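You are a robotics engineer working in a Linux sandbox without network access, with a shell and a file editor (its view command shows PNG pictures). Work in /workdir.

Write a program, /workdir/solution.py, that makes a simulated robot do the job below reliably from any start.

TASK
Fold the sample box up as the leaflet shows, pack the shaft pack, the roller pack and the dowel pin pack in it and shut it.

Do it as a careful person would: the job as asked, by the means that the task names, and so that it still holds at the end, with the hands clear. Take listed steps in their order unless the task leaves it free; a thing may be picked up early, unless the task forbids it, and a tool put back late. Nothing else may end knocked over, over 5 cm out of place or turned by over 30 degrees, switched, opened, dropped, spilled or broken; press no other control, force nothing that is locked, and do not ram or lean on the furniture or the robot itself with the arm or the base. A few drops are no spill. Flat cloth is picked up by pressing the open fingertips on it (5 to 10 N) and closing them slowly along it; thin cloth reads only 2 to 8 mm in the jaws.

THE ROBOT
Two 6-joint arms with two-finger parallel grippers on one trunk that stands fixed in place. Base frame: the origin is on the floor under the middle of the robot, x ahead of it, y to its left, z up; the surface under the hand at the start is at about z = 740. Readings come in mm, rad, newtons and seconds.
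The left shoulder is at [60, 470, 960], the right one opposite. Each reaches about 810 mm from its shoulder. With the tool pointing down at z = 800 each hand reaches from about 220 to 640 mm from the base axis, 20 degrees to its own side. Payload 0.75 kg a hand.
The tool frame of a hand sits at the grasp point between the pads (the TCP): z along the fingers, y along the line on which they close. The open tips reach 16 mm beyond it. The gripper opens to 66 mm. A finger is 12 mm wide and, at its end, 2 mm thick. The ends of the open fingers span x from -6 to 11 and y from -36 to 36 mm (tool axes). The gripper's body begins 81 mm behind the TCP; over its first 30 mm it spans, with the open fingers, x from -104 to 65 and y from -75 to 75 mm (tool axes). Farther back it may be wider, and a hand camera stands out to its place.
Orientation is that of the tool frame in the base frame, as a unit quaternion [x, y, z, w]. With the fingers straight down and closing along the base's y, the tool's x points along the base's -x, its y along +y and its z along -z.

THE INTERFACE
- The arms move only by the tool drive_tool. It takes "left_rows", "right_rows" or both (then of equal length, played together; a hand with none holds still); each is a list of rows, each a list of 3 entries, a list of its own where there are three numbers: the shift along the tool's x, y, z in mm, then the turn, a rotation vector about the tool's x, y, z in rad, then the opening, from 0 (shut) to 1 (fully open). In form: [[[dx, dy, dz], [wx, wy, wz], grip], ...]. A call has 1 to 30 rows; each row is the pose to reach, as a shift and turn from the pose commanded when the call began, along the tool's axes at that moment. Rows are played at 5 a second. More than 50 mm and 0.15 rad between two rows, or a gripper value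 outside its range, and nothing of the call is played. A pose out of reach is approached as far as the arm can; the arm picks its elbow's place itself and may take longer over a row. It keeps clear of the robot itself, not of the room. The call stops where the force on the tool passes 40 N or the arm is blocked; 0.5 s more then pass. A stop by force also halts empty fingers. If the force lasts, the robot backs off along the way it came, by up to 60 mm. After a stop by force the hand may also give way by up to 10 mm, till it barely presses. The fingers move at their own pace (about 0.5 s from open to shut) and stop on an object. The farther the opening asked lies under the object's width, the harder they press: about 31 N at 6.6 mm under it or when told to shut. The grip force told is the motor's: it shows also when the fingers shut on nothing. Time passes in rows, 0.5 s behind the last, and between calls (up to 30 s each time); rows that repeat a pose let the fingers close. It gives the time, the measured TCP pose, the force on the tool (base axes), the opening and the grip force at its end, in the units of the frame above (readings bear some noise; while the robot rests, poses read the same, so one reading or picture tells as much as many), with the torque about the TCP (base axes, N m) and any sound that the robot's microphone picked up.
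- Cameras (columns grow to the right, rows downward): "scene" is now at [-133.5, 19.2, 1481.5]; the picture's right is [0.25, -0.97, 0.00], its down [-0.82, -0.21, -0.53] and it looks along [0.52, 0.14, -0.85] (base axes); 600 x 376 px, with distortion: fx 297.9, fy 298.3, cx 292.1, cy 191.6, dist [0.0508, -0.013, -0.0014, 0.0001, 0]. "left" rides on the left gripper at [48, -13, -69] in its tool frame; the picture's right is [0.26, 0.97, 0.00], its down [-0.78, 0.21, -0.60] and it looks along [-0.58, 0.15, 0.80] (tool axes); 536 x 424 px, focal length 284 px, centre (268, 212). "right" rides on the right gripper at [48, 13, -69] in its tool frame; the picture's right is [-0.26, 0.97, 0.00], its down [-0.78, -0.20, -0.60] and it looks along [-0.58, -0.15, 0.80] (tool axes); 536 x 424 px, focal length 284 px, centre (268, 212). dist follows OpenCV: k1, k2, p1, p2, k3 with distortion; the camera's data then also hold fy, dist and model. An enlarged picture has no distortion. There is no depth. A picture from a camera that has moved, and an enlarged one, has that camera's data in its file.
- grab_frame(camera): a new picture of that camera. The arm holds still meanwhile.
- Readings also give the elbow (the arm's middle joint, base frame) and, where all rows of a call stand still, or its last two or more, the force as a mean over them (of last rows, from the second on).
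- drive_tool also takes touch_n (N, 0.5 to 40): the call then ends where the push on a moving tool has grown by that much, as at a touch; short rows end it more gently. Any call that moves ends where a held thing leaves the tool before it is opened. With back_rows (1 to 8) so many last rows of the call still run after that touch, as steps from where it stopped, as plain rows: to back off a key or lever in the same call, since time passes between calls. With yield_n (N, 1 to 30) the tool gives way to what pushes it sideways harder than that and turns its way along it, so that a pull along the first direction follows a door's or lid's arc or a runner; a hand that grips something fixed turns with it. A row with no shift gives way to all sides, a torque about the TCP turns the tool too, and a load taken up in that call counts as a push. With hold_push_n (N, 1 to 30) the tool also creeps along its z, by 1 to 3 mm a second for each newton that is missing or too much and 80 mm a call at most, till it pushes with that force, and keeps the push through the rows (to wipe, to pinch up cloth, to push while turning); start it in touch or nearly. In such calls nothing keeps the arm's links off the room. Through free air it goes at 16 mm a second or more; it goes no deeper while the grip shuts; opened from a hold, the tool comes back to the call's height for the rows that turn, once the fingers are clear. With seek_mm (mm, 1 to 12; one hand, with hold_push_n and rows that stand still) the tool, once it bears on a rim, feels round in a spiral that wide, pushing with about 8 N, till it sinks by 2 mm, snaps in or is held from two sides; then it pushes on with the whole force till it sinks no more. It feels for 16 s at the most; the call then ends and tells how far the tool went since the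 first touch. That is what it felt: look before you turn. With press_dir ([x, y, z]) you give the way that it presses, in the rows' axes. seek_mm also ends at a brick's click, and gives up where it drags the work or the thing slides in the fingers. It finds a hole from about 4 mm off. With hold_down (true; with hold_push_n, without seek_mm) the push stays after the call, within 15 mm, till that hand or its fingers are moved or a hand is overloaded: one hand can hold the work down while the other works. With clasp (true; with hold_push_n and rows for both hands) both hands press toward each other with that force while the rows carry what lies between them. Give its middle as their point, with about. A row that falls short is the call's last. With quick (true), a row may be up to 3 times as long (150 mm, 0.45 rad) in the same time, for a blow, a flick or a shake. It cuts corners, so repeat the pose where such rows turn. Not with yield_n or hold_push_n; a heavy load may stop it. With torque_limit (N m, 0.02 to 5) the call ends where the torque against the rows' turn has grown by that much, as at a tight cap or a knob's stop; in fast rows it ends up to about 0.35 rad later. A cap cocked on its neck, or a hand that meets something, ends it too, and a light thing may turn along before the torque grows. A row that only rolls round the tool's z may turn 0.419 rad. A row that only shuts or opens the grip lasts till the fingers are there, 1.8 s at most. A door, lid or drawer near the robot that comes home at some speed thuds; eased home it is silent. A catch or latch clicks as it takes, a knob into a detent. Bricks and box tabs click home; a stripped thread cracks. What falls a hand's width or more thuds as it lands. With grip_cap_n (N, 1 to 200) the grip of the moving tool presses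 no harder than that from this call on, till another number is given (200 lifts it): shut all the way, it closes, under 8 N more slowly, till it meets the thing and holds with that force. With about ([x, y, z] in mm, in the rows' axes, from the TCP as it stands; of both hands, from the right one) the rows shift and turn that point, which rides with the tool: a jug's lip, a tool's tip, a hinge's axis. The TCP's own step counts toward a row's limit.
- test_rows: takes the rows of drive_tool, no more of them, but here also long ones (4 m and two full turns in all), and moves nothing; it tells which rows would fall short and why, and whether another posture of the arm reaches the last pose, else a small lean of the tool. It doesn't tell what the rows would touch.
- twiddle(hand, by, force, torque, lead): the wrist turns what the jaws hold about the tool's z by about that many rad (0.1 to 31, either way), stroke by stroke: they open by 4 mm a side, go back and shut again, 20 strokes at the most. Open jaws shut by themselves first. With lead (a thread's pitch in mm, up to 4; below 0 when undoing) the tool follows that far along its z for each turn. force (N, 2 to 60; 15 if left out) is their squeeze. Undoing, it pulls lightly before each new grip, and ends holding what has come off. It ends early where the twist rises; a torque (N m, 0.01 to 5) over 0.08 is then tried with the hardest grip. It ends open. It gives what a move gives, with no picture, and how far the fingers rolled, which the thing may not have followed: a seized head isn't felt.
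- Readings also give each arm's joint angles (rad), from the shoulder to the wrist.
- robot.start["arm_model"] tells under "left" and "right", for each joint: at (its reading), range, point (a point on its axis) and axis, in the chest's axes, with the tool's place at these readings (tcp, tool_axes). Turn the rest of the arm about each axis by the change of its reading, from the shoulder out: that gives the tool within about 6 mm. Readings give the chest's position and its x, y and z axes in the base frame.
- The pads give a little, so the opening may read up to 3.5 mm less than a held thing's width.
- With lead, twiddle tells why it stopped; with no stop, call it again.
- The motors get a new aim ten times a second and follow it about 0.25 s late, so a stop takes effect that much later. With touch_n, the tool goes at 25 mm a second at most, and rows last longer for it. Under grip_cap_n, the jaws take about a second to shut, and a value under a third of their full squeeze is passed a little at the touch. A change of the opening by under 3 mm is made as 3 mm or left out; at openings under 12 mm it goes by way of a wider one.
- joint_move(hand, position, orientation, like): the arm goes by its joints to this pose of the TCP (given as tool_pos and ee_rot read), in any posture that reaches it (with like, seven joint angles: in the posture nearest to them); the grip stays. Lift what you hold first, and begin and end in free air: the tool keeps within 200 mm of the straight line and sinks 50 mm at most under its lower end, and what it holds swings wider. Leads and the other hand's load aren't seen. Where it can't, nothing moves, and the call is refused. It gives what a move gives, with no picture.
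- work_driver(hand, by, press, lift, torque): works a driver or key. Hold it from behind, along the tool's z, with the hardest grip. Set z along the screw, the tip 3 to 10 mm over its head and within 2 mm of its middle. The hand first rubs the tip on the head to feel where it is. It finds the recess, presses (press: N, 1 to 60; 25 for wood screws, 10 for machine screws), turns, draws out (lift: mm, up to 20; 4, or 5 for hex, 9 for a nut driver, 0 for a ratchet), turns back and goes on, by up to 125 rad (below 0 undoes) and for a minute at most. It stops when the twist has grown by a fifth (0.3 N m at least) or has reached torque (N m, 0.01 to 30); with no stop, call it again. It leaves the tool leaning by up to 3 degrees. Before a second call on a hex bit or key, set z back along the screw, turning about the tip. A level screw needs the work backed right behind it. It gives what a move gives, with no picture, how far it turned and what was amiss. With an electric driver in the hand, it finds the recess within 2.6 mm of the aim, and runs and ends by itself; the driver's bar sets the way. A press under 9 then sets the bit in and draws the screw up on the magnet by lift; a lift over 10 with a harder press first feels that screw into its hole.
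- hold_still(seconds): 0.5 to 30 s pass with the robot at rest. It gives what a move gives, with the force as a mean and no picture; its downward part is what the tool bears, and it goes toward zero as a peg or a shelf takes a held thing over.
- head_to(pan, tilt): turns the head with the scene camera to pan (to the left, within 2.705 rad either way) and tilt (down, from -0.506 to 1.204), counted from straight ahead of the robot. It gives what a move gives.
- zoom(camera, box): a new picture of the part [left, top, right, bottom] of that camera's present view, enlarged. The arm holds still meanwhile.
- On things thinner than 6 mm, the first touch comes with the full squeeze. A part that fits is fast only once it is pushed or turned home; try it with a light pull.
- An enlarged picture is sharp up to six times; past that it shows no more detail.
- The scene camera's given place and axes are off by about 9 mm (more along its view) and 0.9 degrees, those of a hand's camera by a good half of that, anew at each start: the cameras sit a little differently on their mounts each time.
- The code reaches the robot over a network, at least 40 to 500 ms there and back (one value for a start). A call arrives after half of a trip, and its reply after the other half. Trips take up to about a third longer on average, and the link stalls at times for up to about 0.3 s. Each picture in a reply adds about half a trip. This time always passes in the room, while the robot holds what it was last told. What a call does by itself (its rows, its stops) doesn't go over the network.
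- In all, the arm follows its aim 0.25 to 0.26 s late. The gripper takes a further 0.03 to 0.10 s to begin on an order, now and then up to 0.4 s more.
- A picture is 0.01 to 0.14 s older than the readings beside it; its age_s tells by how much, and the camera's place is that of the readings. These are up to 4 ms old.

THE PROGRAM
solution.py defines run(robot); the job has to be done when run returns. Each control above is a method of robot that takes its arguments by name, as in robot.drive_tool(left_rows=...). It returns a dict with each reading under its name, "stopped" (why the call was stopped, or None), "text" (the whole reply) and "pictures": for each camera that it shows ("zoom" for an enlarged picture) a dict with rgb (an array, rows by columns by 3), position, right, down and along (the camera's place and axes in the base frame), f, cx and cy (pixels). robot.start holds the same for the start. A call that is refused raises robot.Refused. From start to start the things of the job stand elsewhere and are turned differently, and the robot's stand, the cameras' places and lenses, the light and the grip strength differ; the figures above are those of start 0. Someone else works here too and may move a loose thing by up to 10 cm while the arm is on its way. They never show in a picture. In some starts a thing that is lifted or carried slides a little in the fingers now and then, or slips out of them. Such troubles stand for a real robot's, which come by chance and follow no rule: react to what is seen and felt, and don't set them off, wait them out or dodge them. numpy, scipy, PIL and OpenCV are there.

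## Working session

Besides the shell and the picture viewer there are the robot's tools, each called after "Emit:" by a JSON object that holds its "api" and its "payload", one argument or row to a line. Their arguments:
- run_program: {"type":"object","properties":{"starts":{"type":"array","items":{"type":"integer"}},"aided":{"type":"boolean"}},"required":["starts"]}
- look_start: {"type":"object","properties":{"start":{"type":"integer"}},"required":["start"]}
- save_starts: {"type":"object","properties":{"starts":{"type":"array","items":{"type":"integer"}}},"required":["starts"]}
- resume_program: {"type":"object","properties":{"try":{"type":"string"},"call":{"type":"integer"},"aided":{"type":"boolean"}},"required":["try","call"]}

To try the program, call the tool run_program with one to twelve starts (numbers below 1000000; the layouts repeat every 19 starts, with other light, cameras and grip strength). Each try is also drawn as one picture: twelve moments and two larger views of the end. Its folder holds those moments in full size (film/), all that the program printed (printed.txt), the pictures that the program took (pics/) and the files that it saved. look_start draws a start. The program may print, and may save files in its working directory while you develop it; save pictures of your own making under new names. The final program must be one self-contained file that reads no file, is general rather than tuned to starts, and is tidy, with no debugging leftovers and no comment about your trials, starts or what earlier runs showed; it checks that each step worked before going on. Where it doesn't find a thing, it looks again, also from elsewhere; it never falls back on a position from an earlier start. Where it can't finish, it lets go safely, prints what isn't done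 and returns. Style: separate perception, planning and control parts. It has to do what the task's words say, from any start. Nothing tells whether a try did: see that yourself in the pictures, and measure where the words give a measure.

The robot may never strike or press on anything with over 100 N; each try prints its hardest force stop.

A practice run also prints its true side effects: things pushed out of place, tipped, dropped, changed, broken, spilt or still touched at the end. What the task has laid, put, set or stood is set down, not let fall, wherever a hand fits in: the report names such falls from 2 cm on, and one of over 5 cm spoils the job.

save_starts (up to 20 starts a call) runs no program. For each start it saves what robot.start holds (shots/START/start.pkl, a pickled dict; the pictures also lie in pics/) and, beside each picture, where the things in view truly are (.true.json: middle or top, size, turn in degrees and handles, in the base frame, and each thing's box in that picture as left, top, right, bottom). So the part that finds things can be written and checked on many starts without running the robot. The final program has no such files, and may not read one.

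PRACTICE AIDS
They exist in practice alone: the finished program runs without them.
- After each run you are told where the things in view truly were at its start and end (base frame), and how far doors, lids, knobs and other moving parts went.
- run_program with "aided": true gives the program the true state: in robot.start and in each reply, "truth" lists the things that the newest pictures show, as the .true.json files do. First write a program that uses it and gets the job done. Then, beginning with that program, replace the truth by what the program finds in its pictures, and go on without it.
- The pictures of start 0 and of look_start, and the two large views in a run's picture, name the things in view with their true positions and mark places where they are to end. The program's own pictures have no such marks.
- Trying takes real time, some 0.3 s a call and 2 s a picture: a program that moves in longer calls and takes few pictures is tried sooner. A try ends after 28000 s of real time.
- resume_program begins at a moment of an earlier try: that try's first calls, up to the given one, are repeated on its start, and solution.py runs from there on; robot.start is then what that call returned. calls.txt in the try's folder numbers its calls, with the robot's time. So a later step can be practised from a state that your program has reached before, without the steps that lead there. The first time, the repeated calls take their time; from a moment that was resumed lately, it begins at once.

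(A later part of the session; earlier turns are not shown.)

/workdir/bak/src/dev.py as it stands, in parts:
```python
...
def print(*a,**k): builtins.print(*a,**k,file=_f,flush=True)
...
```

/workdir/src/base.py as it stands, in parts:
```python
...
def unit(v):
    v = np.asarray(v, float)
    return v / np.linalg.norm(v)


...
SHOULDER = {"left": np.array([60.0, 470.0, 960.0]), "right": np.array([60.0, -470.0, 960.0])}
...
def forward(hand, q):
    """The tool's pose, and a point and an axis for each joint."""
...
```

```bash
cd /workdir && grep -v "^   \.\|^  File\|^    \|^Trace" runs/045_start4/log.txt | cut -c1-200; grep -h -A30 "take_pack" runs/045_start8/log.txt | grep -v "^  File\|^    \|^Trace" | tail -16| cut -c1-200; grep -h "#.*\(pack\|room\)\|EXTRA\|room" runs/045_start{3,13}/log.txt | cut -c1-180
```

```text
  #5 t=5 find_box:772 scene s=0.94 n=267 z=3 [408.4 343.9  24.4] err=[-9.6  3.9  0.4] 
  room [628. 492. 608.  76.] -296.0
  #8 t=9 survey:1806 left s=0.92 n=105 z=2 [408.4 341.3  24.2] err=[-9.6  1.3  0.2] 
  #10 t=11 survey:1806 left s=0.87 n=96 z=1 [409.9 340.1  24.1] err=[-8.1  0.1  0.1] 
  #12 t=15 survey:1806 left s=0.92 n=117 z=1 [408.7 339.4  24.1] err=[-9.3 -0.6  0.1] 
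  #14 t=17 survey:1806 left s=0.94 n=109 z=1 [408.6 340.1  24.1] err=[-9.4  0.1  0.1] 
  #16 t=19 survey:1806 left s=0.92 n=145 z=1 [408.6 340.1  24.1] err=[-9.4  0.1  0.1] 
  #18 t=22 survey:1806 left s=0.91 n=84 z=0 [408.7 340.2  24.1] err=[-9.3  0.2  0.1] 
  #20 t=25 survey:1806 left s=0.91 n=118 z=1 [408.8 340.4  24. ] err=[-9.2  0.4  0. ] 
  #23 t=30 survey:1806 right s=0.88 n=107 z=1 [409.  340.7  24.1] err=[-9.   0.7  0.1] 
  #25 t=33 survey:1806 right s=0.63 n=35 z=2 [409.1 340.9  24.2] err=[-8.9  0.9  0.2] 
  #27 t=36 survey:1806 right s=0.91 n=115 z=0 [409.1 340.8  24.1] err=[-8.9  0.8  0.1] 
  #29 t=39 survey:1806 right s=0.73 n=70 z=0 [409.1 340.6  24.1] err=[-8.9  0.6  0.1] 
  #31 t=41 survey:1806 right s=0.80 n=120 z=1 [409.2 341.   24.2] err=[-8.8  1.   0.2] 
  room [632. 492. 608. 152.] -300.0
  #34 shaft pack scene [348.6 -13.  740.   52.4] m=0.96 seen=1.00 h=24.0 err=[-6.4  2.   0.4] z=752.0
  #34 roller pack scene [509.8  68.7 740.   54. ] m=0.88 seen=1.00 h=28.0 err=[-8.2  2.7 -3. ] z=754.0
  #34 dowel pin pack scene [566.2 -39.9 740.   77.7] m=0.93 seen=1.00 h=20.0 err=[-8.8  3.1  1.7] z=750.0
== checkpoint look_round call 34 t=44.3
  #36 shaft pack right [349.7 -11.7 740.   52.6] m=0.96 seen=1.00 h=24.0 err=[-5.3  3.3  0.6] z=752.0
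> take_pack [349.7 -11.7 765.1  52.6   0. ] 66.0 24.0 48 #36 t=48
  -> True
> put_pack [ 322.  -256.   765.1    0.     0. ] 24.0 48 #43 t=60
  #54 shaft pack right [ 325.  -255.7  740.    -0.3] m=0.97 seen=0.55 h=24.0 err=[-6.   2.3  0.7] z=752.0
  #56 dowel pin pack right [533.5 -56.6 740.  152.3] m=0.64 seen=0.54 h=44.0 err=[-41.5 -13.6  76.3] z=750.0
> take_pack [530.2 -58.  774.8 150.9  12.8] 62.0 20.0 48 #56 t=80
  -> False
  #63 dowel pin pack right [571.5 -40.3 740.   77.5] m=0.92 seen=1.00 h=20.0 err=[-5.5  3.7 -0.5] z=750.0
  #65 dowel pin pack right [571.6 -40.  740.   77.6] m=0.93 seen=1.00 h=20.0 err=[-5.4  4.  -0.4] z=750.0
> take_pack [569.8 -48.3 761.2  77.6  32. ] 66.0 44.0 48 #65 t=97
  -> True
> put_pack [ 451.5 -266.   761.2    0.    32. ] 44.0 48 #70 t=107
  #82 dowel pin pack right [ 459.  -264.9  740.  -179.5] m=0.96 seen=1.00 h=20.0 err=[-3.   2.1  1.5] z=750.0
  #84 roller pack right [513.   71.7 740.   56.8] m=0.81 seen=1.00 h=28.0 err=[-5.   5.7 -0.2] z=754.0
> take_pack [507.5  63.2 765.6  37.1  39. ] 66.0 30.0 48 #84 t=129
   EXTRA 91 ['stopped in row 6 (right hand): the force on the tool passed its limit at 40 N (the readings are from after the stop); the commanded pose is now the measured one']
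   EXTRA 92 ['stopped in row 8 (right hand): the force on the tool passed its limit at 40 N (the readings are from after the stop); the commanded pose is now the measured one']
<run_path>.Stopped: stopped in row 8 (right hand): the force on the tool passed its limit at 40 N (the readings are from after the stop); the commanded pose is now the measured one

END 143.8 [418.0, 340.0, 741.0] 24.0 0 
   .94 put_pack:1719 r tip=[  -0.5 -547.5  112.2] d=[-0.5 -0.9  1.6] f=[ 3.1  1.8 -3.4] w=38.5
  #96 roller pack right [ 463.3 -261.4  740.   179.3] m=0.95 seen=0.94 h=28.0 err=[-1.7  1.6 -0.7] z=754.0
  #98 shaft pack right [359.1  74.9 740.    1.8] m=0.96 seen=0.68 h=24.0 err=[-0.9  2.9 -0.2] z=752.0
> take_pack [352.6  74.7 763.7   1.8  24. ] 66.0 24.0 48 #98 t=131
   .100 take_pack:1700 r tip=[ -97.9 -205.9   42.2] d=[-1.2  0.6 -1.9] f=[ 2.3  3.8 -1.8] w=66.0
   .101 take_pack:1701 r tip=[ -98.9 -207.1    7.4] d=[-2.2 -0.5 -1.7] f=[ 2.3  3.9 -1.2] w=66.0
   .102 take_pack:1702 r tip=[ -98.  -206.2    6.4] d=[-1.3  0.4 -2.7] f=[ 0.2 -0.1  0.5] w=23.8
   EXTRA 103 ['stopped in row 7 (right hand): the force on the tool passed its limit at 40 N (the readings are from after the stop); the commanded pose is now the measured one']
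   EXTRA 104 ['stopped in row 8 (right hand): the force on the tool passed its limit at 40 N (the readings are from after the stop); the commanded pose is now the measured one']
   .104 take_pack:1707 r tip=[-105.4 -217.9   14. ] d=[0. 0. 0.] f=[  2.2   4.  -15.6] w=23.8
   .104 take_pack:1707 r tip=[-105.4 -217.9   14. ] d=[0. 0. 0.] f=[  2.2   4.  -15.6] w=23.8
<run_path>.Stopped: stopped in row 8 (right hand): the force on the tool passed its limit at 40 N (the readings are from after the stop); the commanded pose is now the measured one

   .104 fail l tip=[-188.1  280.   242.8] d=[-2.6 -0.5 -1.2] f=[ 0.9  0.7 -0.4] w=66.0
   .104 fail r tip=[-105.4 -217.9   14. ] d=[0. 0. 0.] f=[  2.2   4.  -15.6] w=23.8
END 142.9 [452.0, 286.0, 741.0] 2.0 0 
  room [656. 388. 540.  -8.] -444.0
  room [664. 376. 544. -24.] -460.0
  #38 shaft pack scene [ 454.8 -171.3  740.    87.7] m=0.95 seen=1.00 h=24.0 err=[-6.2 -6.3 -0.3] z=752.0
  #38 roller pack scene [ 269.4 -153.4  740.   173.1] m=0.91 seen=0.96 h=28.0 err=[-6.6 -3.4 -0.9] z=754.0
  #38 dowel pin pack scene [ 220.9 -237.3  740.   162.9] m=0.98 seen=0.46 h=20.0 err=[-7.1 -2.3 -1.1] z=750.0
  #40 dowel pin pack right [ 222.4 -236.7  740.   162.8] m=0.98 seen=1.00 h=20.0 err=[-5.6 -1.7 -1.2] z=750.0
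  #53 dowel pin pack right [ 280.8 -283.4  740.     0.8] m=0.98 seen=1.00 h=20.0 err=[-5.2 -2.4 -0.2] z=750.0
  #55 roller pack right [ 270.5 -151.   740.   174.1] m=0.95 seen=0.99 h=28.0 err=[-5.5 -1.   0.1] z=754.0
  #71 roller pack right [ 348.1 -306.8  740.   112.9] m=0.67 seen=0.70 h=28.0 err=[-21.9  -4.8  22.9] z=754.0
  #73 shaft pack right [ 457.7 -169.7  740.    87.9] m=0.98 seen=0.63 h=24.0 err=[-3.3 -4.7 -0.1] z=752.0
  #90 shaft pack right [ 481.5 -272.8  740.   179.6] m=0.95 seen=0.63 h=24.0 err=[-2.5 -5.8 -1.4] z=752.0
  room [552. 560. 592. 140.] -356.0
  room [560. 560. 596. 144.] -348.0
  #36 shaft pack scene [521.2   1.4 740.  161.5] m=0.96 seen=1.00 h=24.0 err=[-2.8  2.4  0.5] z=752.0
  #36 roller pack scene [ 300.7 -175.2  740.    67.3] m=0.92 seen=1.00 h=28.0 err=[-1.3  2.8  0.3] z=754.0
  #36 dowel pin pack scene [270.  -66.7 740.   39.2] m=0.94 seen=1.00 h=20.0 err=[-1.   1.3 -0.8] z=750.0
  #38 roller pack right [ 301.9 -172.3  740.    67.1] m=0.95 seen=1.00 h=28.0 err=[-0.1  5.7  0.1] z=754.0
  #54 roller pack right [ 294.1 -274.3  740.   179.4] m=0.95 seen=0.96 h=28.0 err=[-0.9  5.7  0.4] z=754.0
  #56 dowel pin pack right [269.4 -62.5 740.   39.6] m=0.98 seen=1.00 h=20.0 err=[-1.6  5.5 -0.4] z=750.0
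  #73 dowel pin pack right [ 390.9 -281.2  740.     0.9] m=0.97 seen=1.00 h=20.0 err=[-0.1  4.8  0.9] z=750.0
  #75 shaft pack right [521.9   5.5 740.  161.6] m=0.97 seen=0.83 h=24.0 err=[-2.1  6.5  0.6] z=752.0
   EXTRA 80 ['stopped in row 7 (right hand): the force on the tool passed its limit at 40 N (the readings are from after the stop); the commanded pose is now the measured one']
   EXTRA 81 ['stopped in row 5 (right hand): the force on the tool passed its limit at 40 N (the readings are from after the stop); the commanded pose is now the measured one']
```

```bash
cd /workdir && ls runs/045_start8 | head -20; tail -5 runs/045_start8/calls.txt | cut -c1-400; ls runs/04[1-4]*/lags.pkl runs/03[5-9]*/lags.pkl; python3 - <<'E'
from geo import *
import pickle,glob
rows=[]
for f in sorted(glob.glob('runs/03[3-9]*/lags.pkl')+glob.glob('runs/04[1-4]*/lags.pkl')):
    for n,kind,h,qc,q,way,wanted,force,F,trim,ft,tq in pickle.load(open(f,'rb')):
        T,p,ax=forward(h,q);d=np.linalg.norm(p[3]-SHOULDER[h]);e=unit(p[3]-SHOULDER[h])
        if d>545 and np.linalg.norm(force)<2: rows.append((round(d),f[5:8],n,h[0],kind,np.round(way[1:3]).astype(int).tolist(),round(float(np.dot(ft,e)),1),round(ft[2],1)))
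rows.sort()
for r in rows[::max(1,len(rows)//45)]: print(*r)
E
```

```text
calls.txt
ck_look_round.pkl
d
film
film.png
log.txt
pics
printed.txt
solution.py
100 134.1 s drive_tool
101 135.4 s drive_tool
102 138.6 s drive_tool
103 140.8 s drive_tool
104 142.9 s drive_tool
runs/035_start10/lags.pkl
runs/036_start10/lags.pkl
runs/037_start10/lags.pkl
runs/038_start10/lags.pkl
runs/039_start10/lags.pkl
runs/041_start10/lags.pkl
runs/042_start10/lags.pkl
runs/043_start10/lags.pkl
runs/044_start10/lags.pkl
546 043 381 r play [1, 1] 3.8 -1.1
546 043 382 r play [1, -1] -15.8 -1.0
548 034 198 r play [1, -1] -11.5 26.2
548 043 385 r play [1, 0] 13.7 4.1
550 043 377 r play [1, 1] 1.6 -1.2
550 043 378 r play [1, -1] -16.4 -3.2
552 036 221 r play [-1, 1] 19.1 -3.4
553 034 200 r play [-1, 1] 13.5 15.7
553 038 237 r play [1, 1] 4.0 4.0
553 038 238 r play [1, 1] 0.1 2.6
554 043 383 r play [1, -1] -15.8 -1.4
555 035 186 r play [-1, -1] 0.7 -5.3
555 043 376 r jump [-1, 1] 20.5 -5.7
556 043 384 r play [1, -1] -16.5 -0.5
556 043 386 r play [-1, -1] -1.1 -5.0
558 043 379 r play [1, -1] -17.6 -3.8
559 043 380 r play [1, -1] -18.3 -3.4
560 036 225 r play [-1, -1] -1.7 -5.8
560 038 236 r jump [-1, 1] 19.2 -1.5
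561 035 183 r play [1, -1] -16.8 1.5
561 037 213 r play [1, -1] -6.4 5.8
563 037 227 r play [-1, 1] -1.6 -1.5
565 037 215 r play [-1, 1] 19.1 1.0
565 037 217 r play [-1, 1] 18.4 1.5
566 035 184 r play [1, -1] -17.6 1.6
569 042 369 r play [1, 1] 7.5 3.1
570 041 370 r play [1, 1] -12.6 3.1
570 043 373 r play [1, 1] 5.2 2.4
570 043 374 r play [1, 1] 14.9 4.5
571 041 366 r play [1, -1] -8.6 1.2
571 041 369 r play [1, 1] 3.6 3.9
571 042 368 r play [1, 1] 5.1 2.2
572 041 365 r play [1, 1] 4.0 3.2
572 042 365 r play [1, 1] 3.2 3.1
572 042 366 r play [1, -1] -17.8 0.6
572 043 370 r play [1, 1] 2.5 3.2
573 037 234 r play [-1, -1] -1.3 -5.1
573 043 371 r play [1, -1] -17.7 1.0
574 041 367 r play [1, -1] -17.1 0.9
575 041 368 r play [1, -1] -17.8 1.2
577 043 372 r play [1, -1] -18.7 0.8
578 041 364 r jump [1, -1] -17.9 -1.7
578 042 367 r play [1, -1] -18.3 1.3
578 043 369 r jump [1, -1] -18.2 -0.9
579 042 364 r jump [1, -1] -18.0 -1.7
580 042 370 r play [-1, -1] 0.3 -10.1
580 043 375 r play [-1, -1] 0.8 -9.3
584 042 376 r play [1, 1] 19.8 -2.1
584 042 377 r play [1, -1] 8.6 6.8
587 042 372 r play [1, 1] 3.1 -0.6
587 042 373 r play [1, -1] -14.3 -2.3
593 042 371 r jump [1, -1] -22.4 -5.1
596 042 378 r play [1, -1] -20.0 11.9
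599 042 374 r play [1, -1] -22.5 -2.9
602 042 375 r play [1, -1] -21.0 -2.9
```

```bash
cd /workdir && cat > solution.py <<'E'
import numpy as np
from scipy.spatial.transform import Rotation
def run(robot):
    f=open('log.txt','w');r=robot.start
    R=Rotation.from_quat(r['right_ee_rot']).as_matrix()
    def go(v,n=1,**k):
        r=robot.drive_tool(right_rows=[[(R.T@np.array(v)*(i+1)/n).tolist(),[0,0,0],0.0] for i in range(n)],**k)
        F=np.array(r['right_ft_force'])
        print(v,n,r['right_tool_pos'],F,round(np.linalg.norm(F)),r['right_ft_torque'],np.round(np.degrees(r['right_joint angles'])[[1,3,5]],1),r['stopped'],file=f,flush=True)
    print(r['right_tool_pos'],r['right_ft_force'],file=f)
    for i in range(12): go([0,0,6])
    for i in range(6): go([-2,-4,0])
    go([-10,-20,0],4);go([-20,-40,0],4);go([0,0,30],3);go([0,0,-30],3)
E
```

```text
(no output)
```

Emit:
{"api": "resume_program", "payload": {
  "try": "045_start8",
  "call": 102
}}

```text
start 8: the program ran to its end; ended at 161 s after 22 calls; force stops 1, the hardest at 40 N; side effects: sample shaft is still touched; picture: runs/046_start8/film.png
truly, at the start (base frame, mm): sample box middle [452.0, 286.0, 741.0], turned 2.0 degrees; shaft pack middle [360.0, 72.0, 752.0], turned 2.0 degrees; sample box inside top [452.0, 288.0, 743.0], turned 2.0 degrees; roller pack middle [487.0, -61.0, 754.0], turned -93.0 degrees; dowel pin pack middle [596.0, -116.0, 750.0], turned -76.0 degrees; sample box back wall middle [449.0, 394.0, 741.0], turned to -0.0 degrees (shut 90.0, open 0.0); sample box right back ear middle [572.0, 397.0, 741.0], turned to 0.0 degrees (shut 90.0, open 0.0); sample box lid middle [446.0, 497.0, 741.0], turned to 0.0 degrees (shut 90.0, open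 0.0); sample box right side middle [575.0, 290.0, 741.0], turned to 0.0 degrees (shut 90.0, open 0.0); sample box left back ear middle [326.0, 390.0, 741.0], turned to 0.0 degrees (shut 90.0, open 0.0); sample box right lid wing middle [558.0, 504.0, 741.0], turned to 0.0 degrees (shut 90.0, open 0.0); sample box left side middle [329.0, 282.0, 741.0], turned to 0.0 degrees (shut 90.0, open 0.0); sample box left lid wing middle [333.0, 497.0, 741.0], turned to 0.0 degrees (shut 90.0, open 0.0); sample box front wall middle [455.0, 178.0, 741.0], turned to -0.0 degrees (shut 90.0, open 0.0); sample box right front ear middle [578.0, 182.0, 741.0], turned to -0.0 degrees (shut 90.0, open 0.0); sample box lid flap middle [443.0, 596.0, 741.0], turned to 0.0 degrees (shut 90.0, open 0.0)
truly, at the end (base frame, mm): sample box middle [452.0, 286.0, 741.0], turned 2.0 degrees; shaft pack middle [313.0, -24.0, 779.0], turned 1.0 degrees; sample box inside top [452.0, 288.0, 743.0], turned 2.0 degrees; roller pack middle [465.0, -263.0, 754.0], turned 180.0 degrees; dowel pin pack middle [596.0, -116.0, 750.0], turned -76.0 degrees; sample box left front ear middle [332.0, 175.0, 741.0], turned to -0.0 degrees (shut 90.0, open 0.0); sample box inner wall middle [457.0, 119.0, 741.0], turned to -0.0 degrees (shut 90.0, open 0.0); sample box wall top middle [456.0, 148.0, 741.0], turned to -0.0 degrees (shut 90.0, open 0.0); sample box front wall middle [455.0, 178.0, 741.0], turned to -0.0 degrees (shut 90.0, open 0.0); sample box left lid wing middle [333.0, 497.0, 741.0], turned to 0.0 degrees (shut 90.0, open 0.0); sample box left side middle [329.0, 282.0, 741.0], turned to 0.0 degrees (shut 90.0, open 0.0); sample box left back ear middle [326.0, 390.0, 741.0], turned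 to 0.0 degrees (shut 90.0, open 0.0); sample box lid flap middle [443.0, 596.0, 741.0], turned to 0.0 degrees (shut 90.0, open 0.0); sample box lid middle [446.0, 497.0, 741.0], turned to 0.0 degrees (shut 90.0, open 0.0); sample box right front ear middle [578.0, 182.0, 741.0], turned to -0.0 degrees (shut 90.0, open 0.0); sample box back wall middle [449.0, 394.0, 741.0], turned to -0.0 degrees (shut 90.0, open 0.0)
truly, parts that move: sample box back wall turns from 90 (shut) to 0 (open) degrees: -0 at the start, -0 to -0 on the way, -0 at the end; sample box right back ear turns from 90 (shut) to 0 (open) degrees: 0 at the start, 0 to 0 on the way, 0 at the end; sample box lid turns from 90 (shut) to 0 (open) degrees: 0 at the start, 0 to 0 on the way, 0 at the end; sample box right side turns from 90 (shut) to 0 (open) degrees: 0 at the start, 0 to 0 on the way, 0 at the end; sample box left back ear turns from 90 (shut) to 0 (open) degrees: 0 at the start, 0 to 0 on the way, 0 at the end; sample box right lid wing turns from 90 (shut) to 0 (open) degrees: 0 at the start, 0 to 0 on the way, 0 at the end; sample box left side turns from 90 (shut) to 0 (open) degrees: 0 at the start, 0 to 0 on the way, 0 at the end; sample box left lid wing turns from 90 (shut) to 0 (open) degrees: 0 at the start, 0 to 0 on the way, 0 at the end
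```

```bash
cd /workdir && cut -c1-170 runs/046*/log.txt
```

```text
[348.8, 85.3, 765.7] [-0.8, -3.5, 2.9]
[0, 0, 6] 1 [348.6, 85.1, 765.7] [ 7.  20.5 -0.9] 22 [-0.2, 0.17, -0.15] [65.3 42.1 64.3] None
[0, 0, 6] 1 [348.1, 83.8, 765.5] [ 7.9 20.  -3.7] 22 [0.29, -0.19, 0.11] [65.1 42.5 64.4] None
[0, 0, 6] 1 [347.3, 81.7, 765.6] [ 5.1 15.5 -7.6] 18 [0.2, -0.21, 0.13] [65.1 42.5 65. ] None
[0, 0, 6] 1 [346.1, 79.1, 765.7] [  7.4  19.3 -10.6] 23 [0.16, -0.18, 0.15] [64.8 43.  65.5] None
[0, 0, 6] 1 [345.2, 78.1, 768.3] [  8.1  19.1 -11.3] 24 [0.11, -0.11, 0.13] [64.5 43.  66.1] None
[0, 0, 6] 1 [344.7, 76.5, 769.2] [  2.5   3.5 -11.7] 12 [0.14, -0.1, 0.14] [64.5 42.8 67. ] None
[0, 0, 6] 1 [344.7, 76.3, 772.2] [  5.5  15.4 -13.4] 21 [0.16, -0.13, 0.09] [64.2 42.7 67.4] None
[0, 0, 6] 1 [343.9, 74.2, 771.8] [  6.4  18.  -15.2] 24 [0.15, -0.11, 0.1] [64.2 42.6 68. ] None
[0, 0, 6] 1 [343.6, 72.9, 773.0] [  5.8  18.7 -17.2] 26 [0.15, -0.11, 0.11] [64.2 42.4 68.7] None
[0, 0, 6] 1 [343.2, 71.8, 774.0] [  8.5  22.8 -18.9] 31 [0.14, -0.11, 0.11] [64.2 42.1 69.4] None
[0, 0, 6] 1 [342.3, 71.2, 772.9] [ 2.7  7.1 -3.2] 8 [-0.25, 0.0, -0.04] [64.2 42.3 69.4] stopped in row 1 (right hand): the force on the tool passed its limit at 40 N (th
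[0, 0, 6] 1 [341.5, 69.8, 772.8] [ 0.4 -0.2 -5.3] 5 [0.17, -0.14, 0.12] [64.2 42.3 69.8] None
[-2, -4, 0] 1 [339.0, 63.7, 766.3] [ 7.8 22.7 -7.8] 25 [-0.11, 0.19, -0.06] [63.4 45.2 68.5] None
[-2, -4, 0] 1 [337.4, 59.5, 766.2] [ 7.4 21.8 -8.5] 25 [-0.1, 0.13, -0.12] [62.  48.  67.3] None
[-2, -4, 0] 1 [335.6, 56.0, 766.1] [ 7.3 20.4 -8.4] 23 [-0.11, 0.13, -0.1] [60.9 50.2 66.4] None
[-2, -4, 0] 1 [333.7, 50.9, 766.2] [ 7.7 20.  -8.1] 23 [-0.1, 0.09, -0.08] [59.6 53.1 65.2] None
[-2, -4, 0] 1 [332.0, 47.5, 766.0] [ 7.  19.  -9.5] 22 [-0.14, 0.13, -0.08] [58.7 54.9 64.4] None
[-2, -4, 0] 1 [329.9, 41.8, 766.1] [ 7.1 19.2 -9.4] 23 [-0.14, 0.12, -0.11] [57.3 57.7 63.3] None
[-10, -20, 0] 4 [321.2, 21.2, 766.7] [  5.5  16.8 -10.5] 21 [-0.15, 0.12, -0.12] [52.6 67.1 59.5] None
[-20, -40, 0] 4 [301.2, -16.6, 772.5] [  4.7  13.3 -10.3] 17 [-0.17, 0.1, -0.15] [44.5 82.5 53.5] None
[0, 0, 30] 3 [300.7, -18.1, 799.9] [ 0.6  1.1 -9.9] 10 [0.13, -0.03, 0.16] [41.3 82.6 56.5] None
[0, 0, -30] 3 [302.3, -10.6, 791.5] [ 0.7  2.1 -0.9] 2 [-0.16, 0.12, -0.12] [42.3 82.6 53.5] None
```

```bash
cd /workdir && ls && wc -l src/*.py && cat mk exp.py
```

```text
__pycache__
bak
blank_rect.png
cal14.pkl
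cal7.pkl
devdraw.py
devutil.py
dr
dry.py
exp.py
exp_data.py
exp_head.py
exp_lift.py
exp_old18.py
exp_sides.py
geo.py
lg
m.png
mk
mont.py
pics
runs
shots
solution.py
src
start0
t1.py
t10.py
t11.py
t12.py
t13.py
t2.py
t3.py
t4.py
t5.py
t6.py
t7.py
t8.py
t9.py
   154 src/base.py
   194 src/control.py
   129 src/dev.py
    98 src/eyes.py
   283 src/hands.py
   228 src/job.py
   104 src/model.py
   285 src/plan.py
   193 src/room.py
   134 src/survey.py
   309 src/vision.py
  2111 total
#!/usr/bin/env python3
"""mk exp.py [run-number stage]: builds solution.py (with a checkpoint embedded for resume_program)"""
import sys,glob,base64,zlib,pickle,subprocess,os
os.chdir('/workdir')
blob=None
if len(sys.argv)>2:
    f=glob.glob(f'runs/{int(sys.argv[2]):03d}_*/ck_{sys.argv[3]}.pkl'); f=[x for x in f if len(sys.argv)<5 or f'start{sys.argv[4]}/' in x][0]
    raw=open(f,'rb').read(); blob=base64.b64encode(zlib.compress(raw)).decode(); print('resume',os.path.dirname(f),'call',pickle.loads(raw)['n'])
parts=['base','model','vision','survey','eyes','control','plan','room','hands','job','dev']
src=''.join(open(f'src/{p}.py').read() for p in parts if os.path.exists(f'src/{p}.py'))+f'RESUME={blob!r}\n'+open(sys.argv[1]).read()
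open('solution.py','w').write(src); compile(src,'solution.py','exec'); subprocess.run('date')
def run(robot): run_stages(robot,'park_packs')
```

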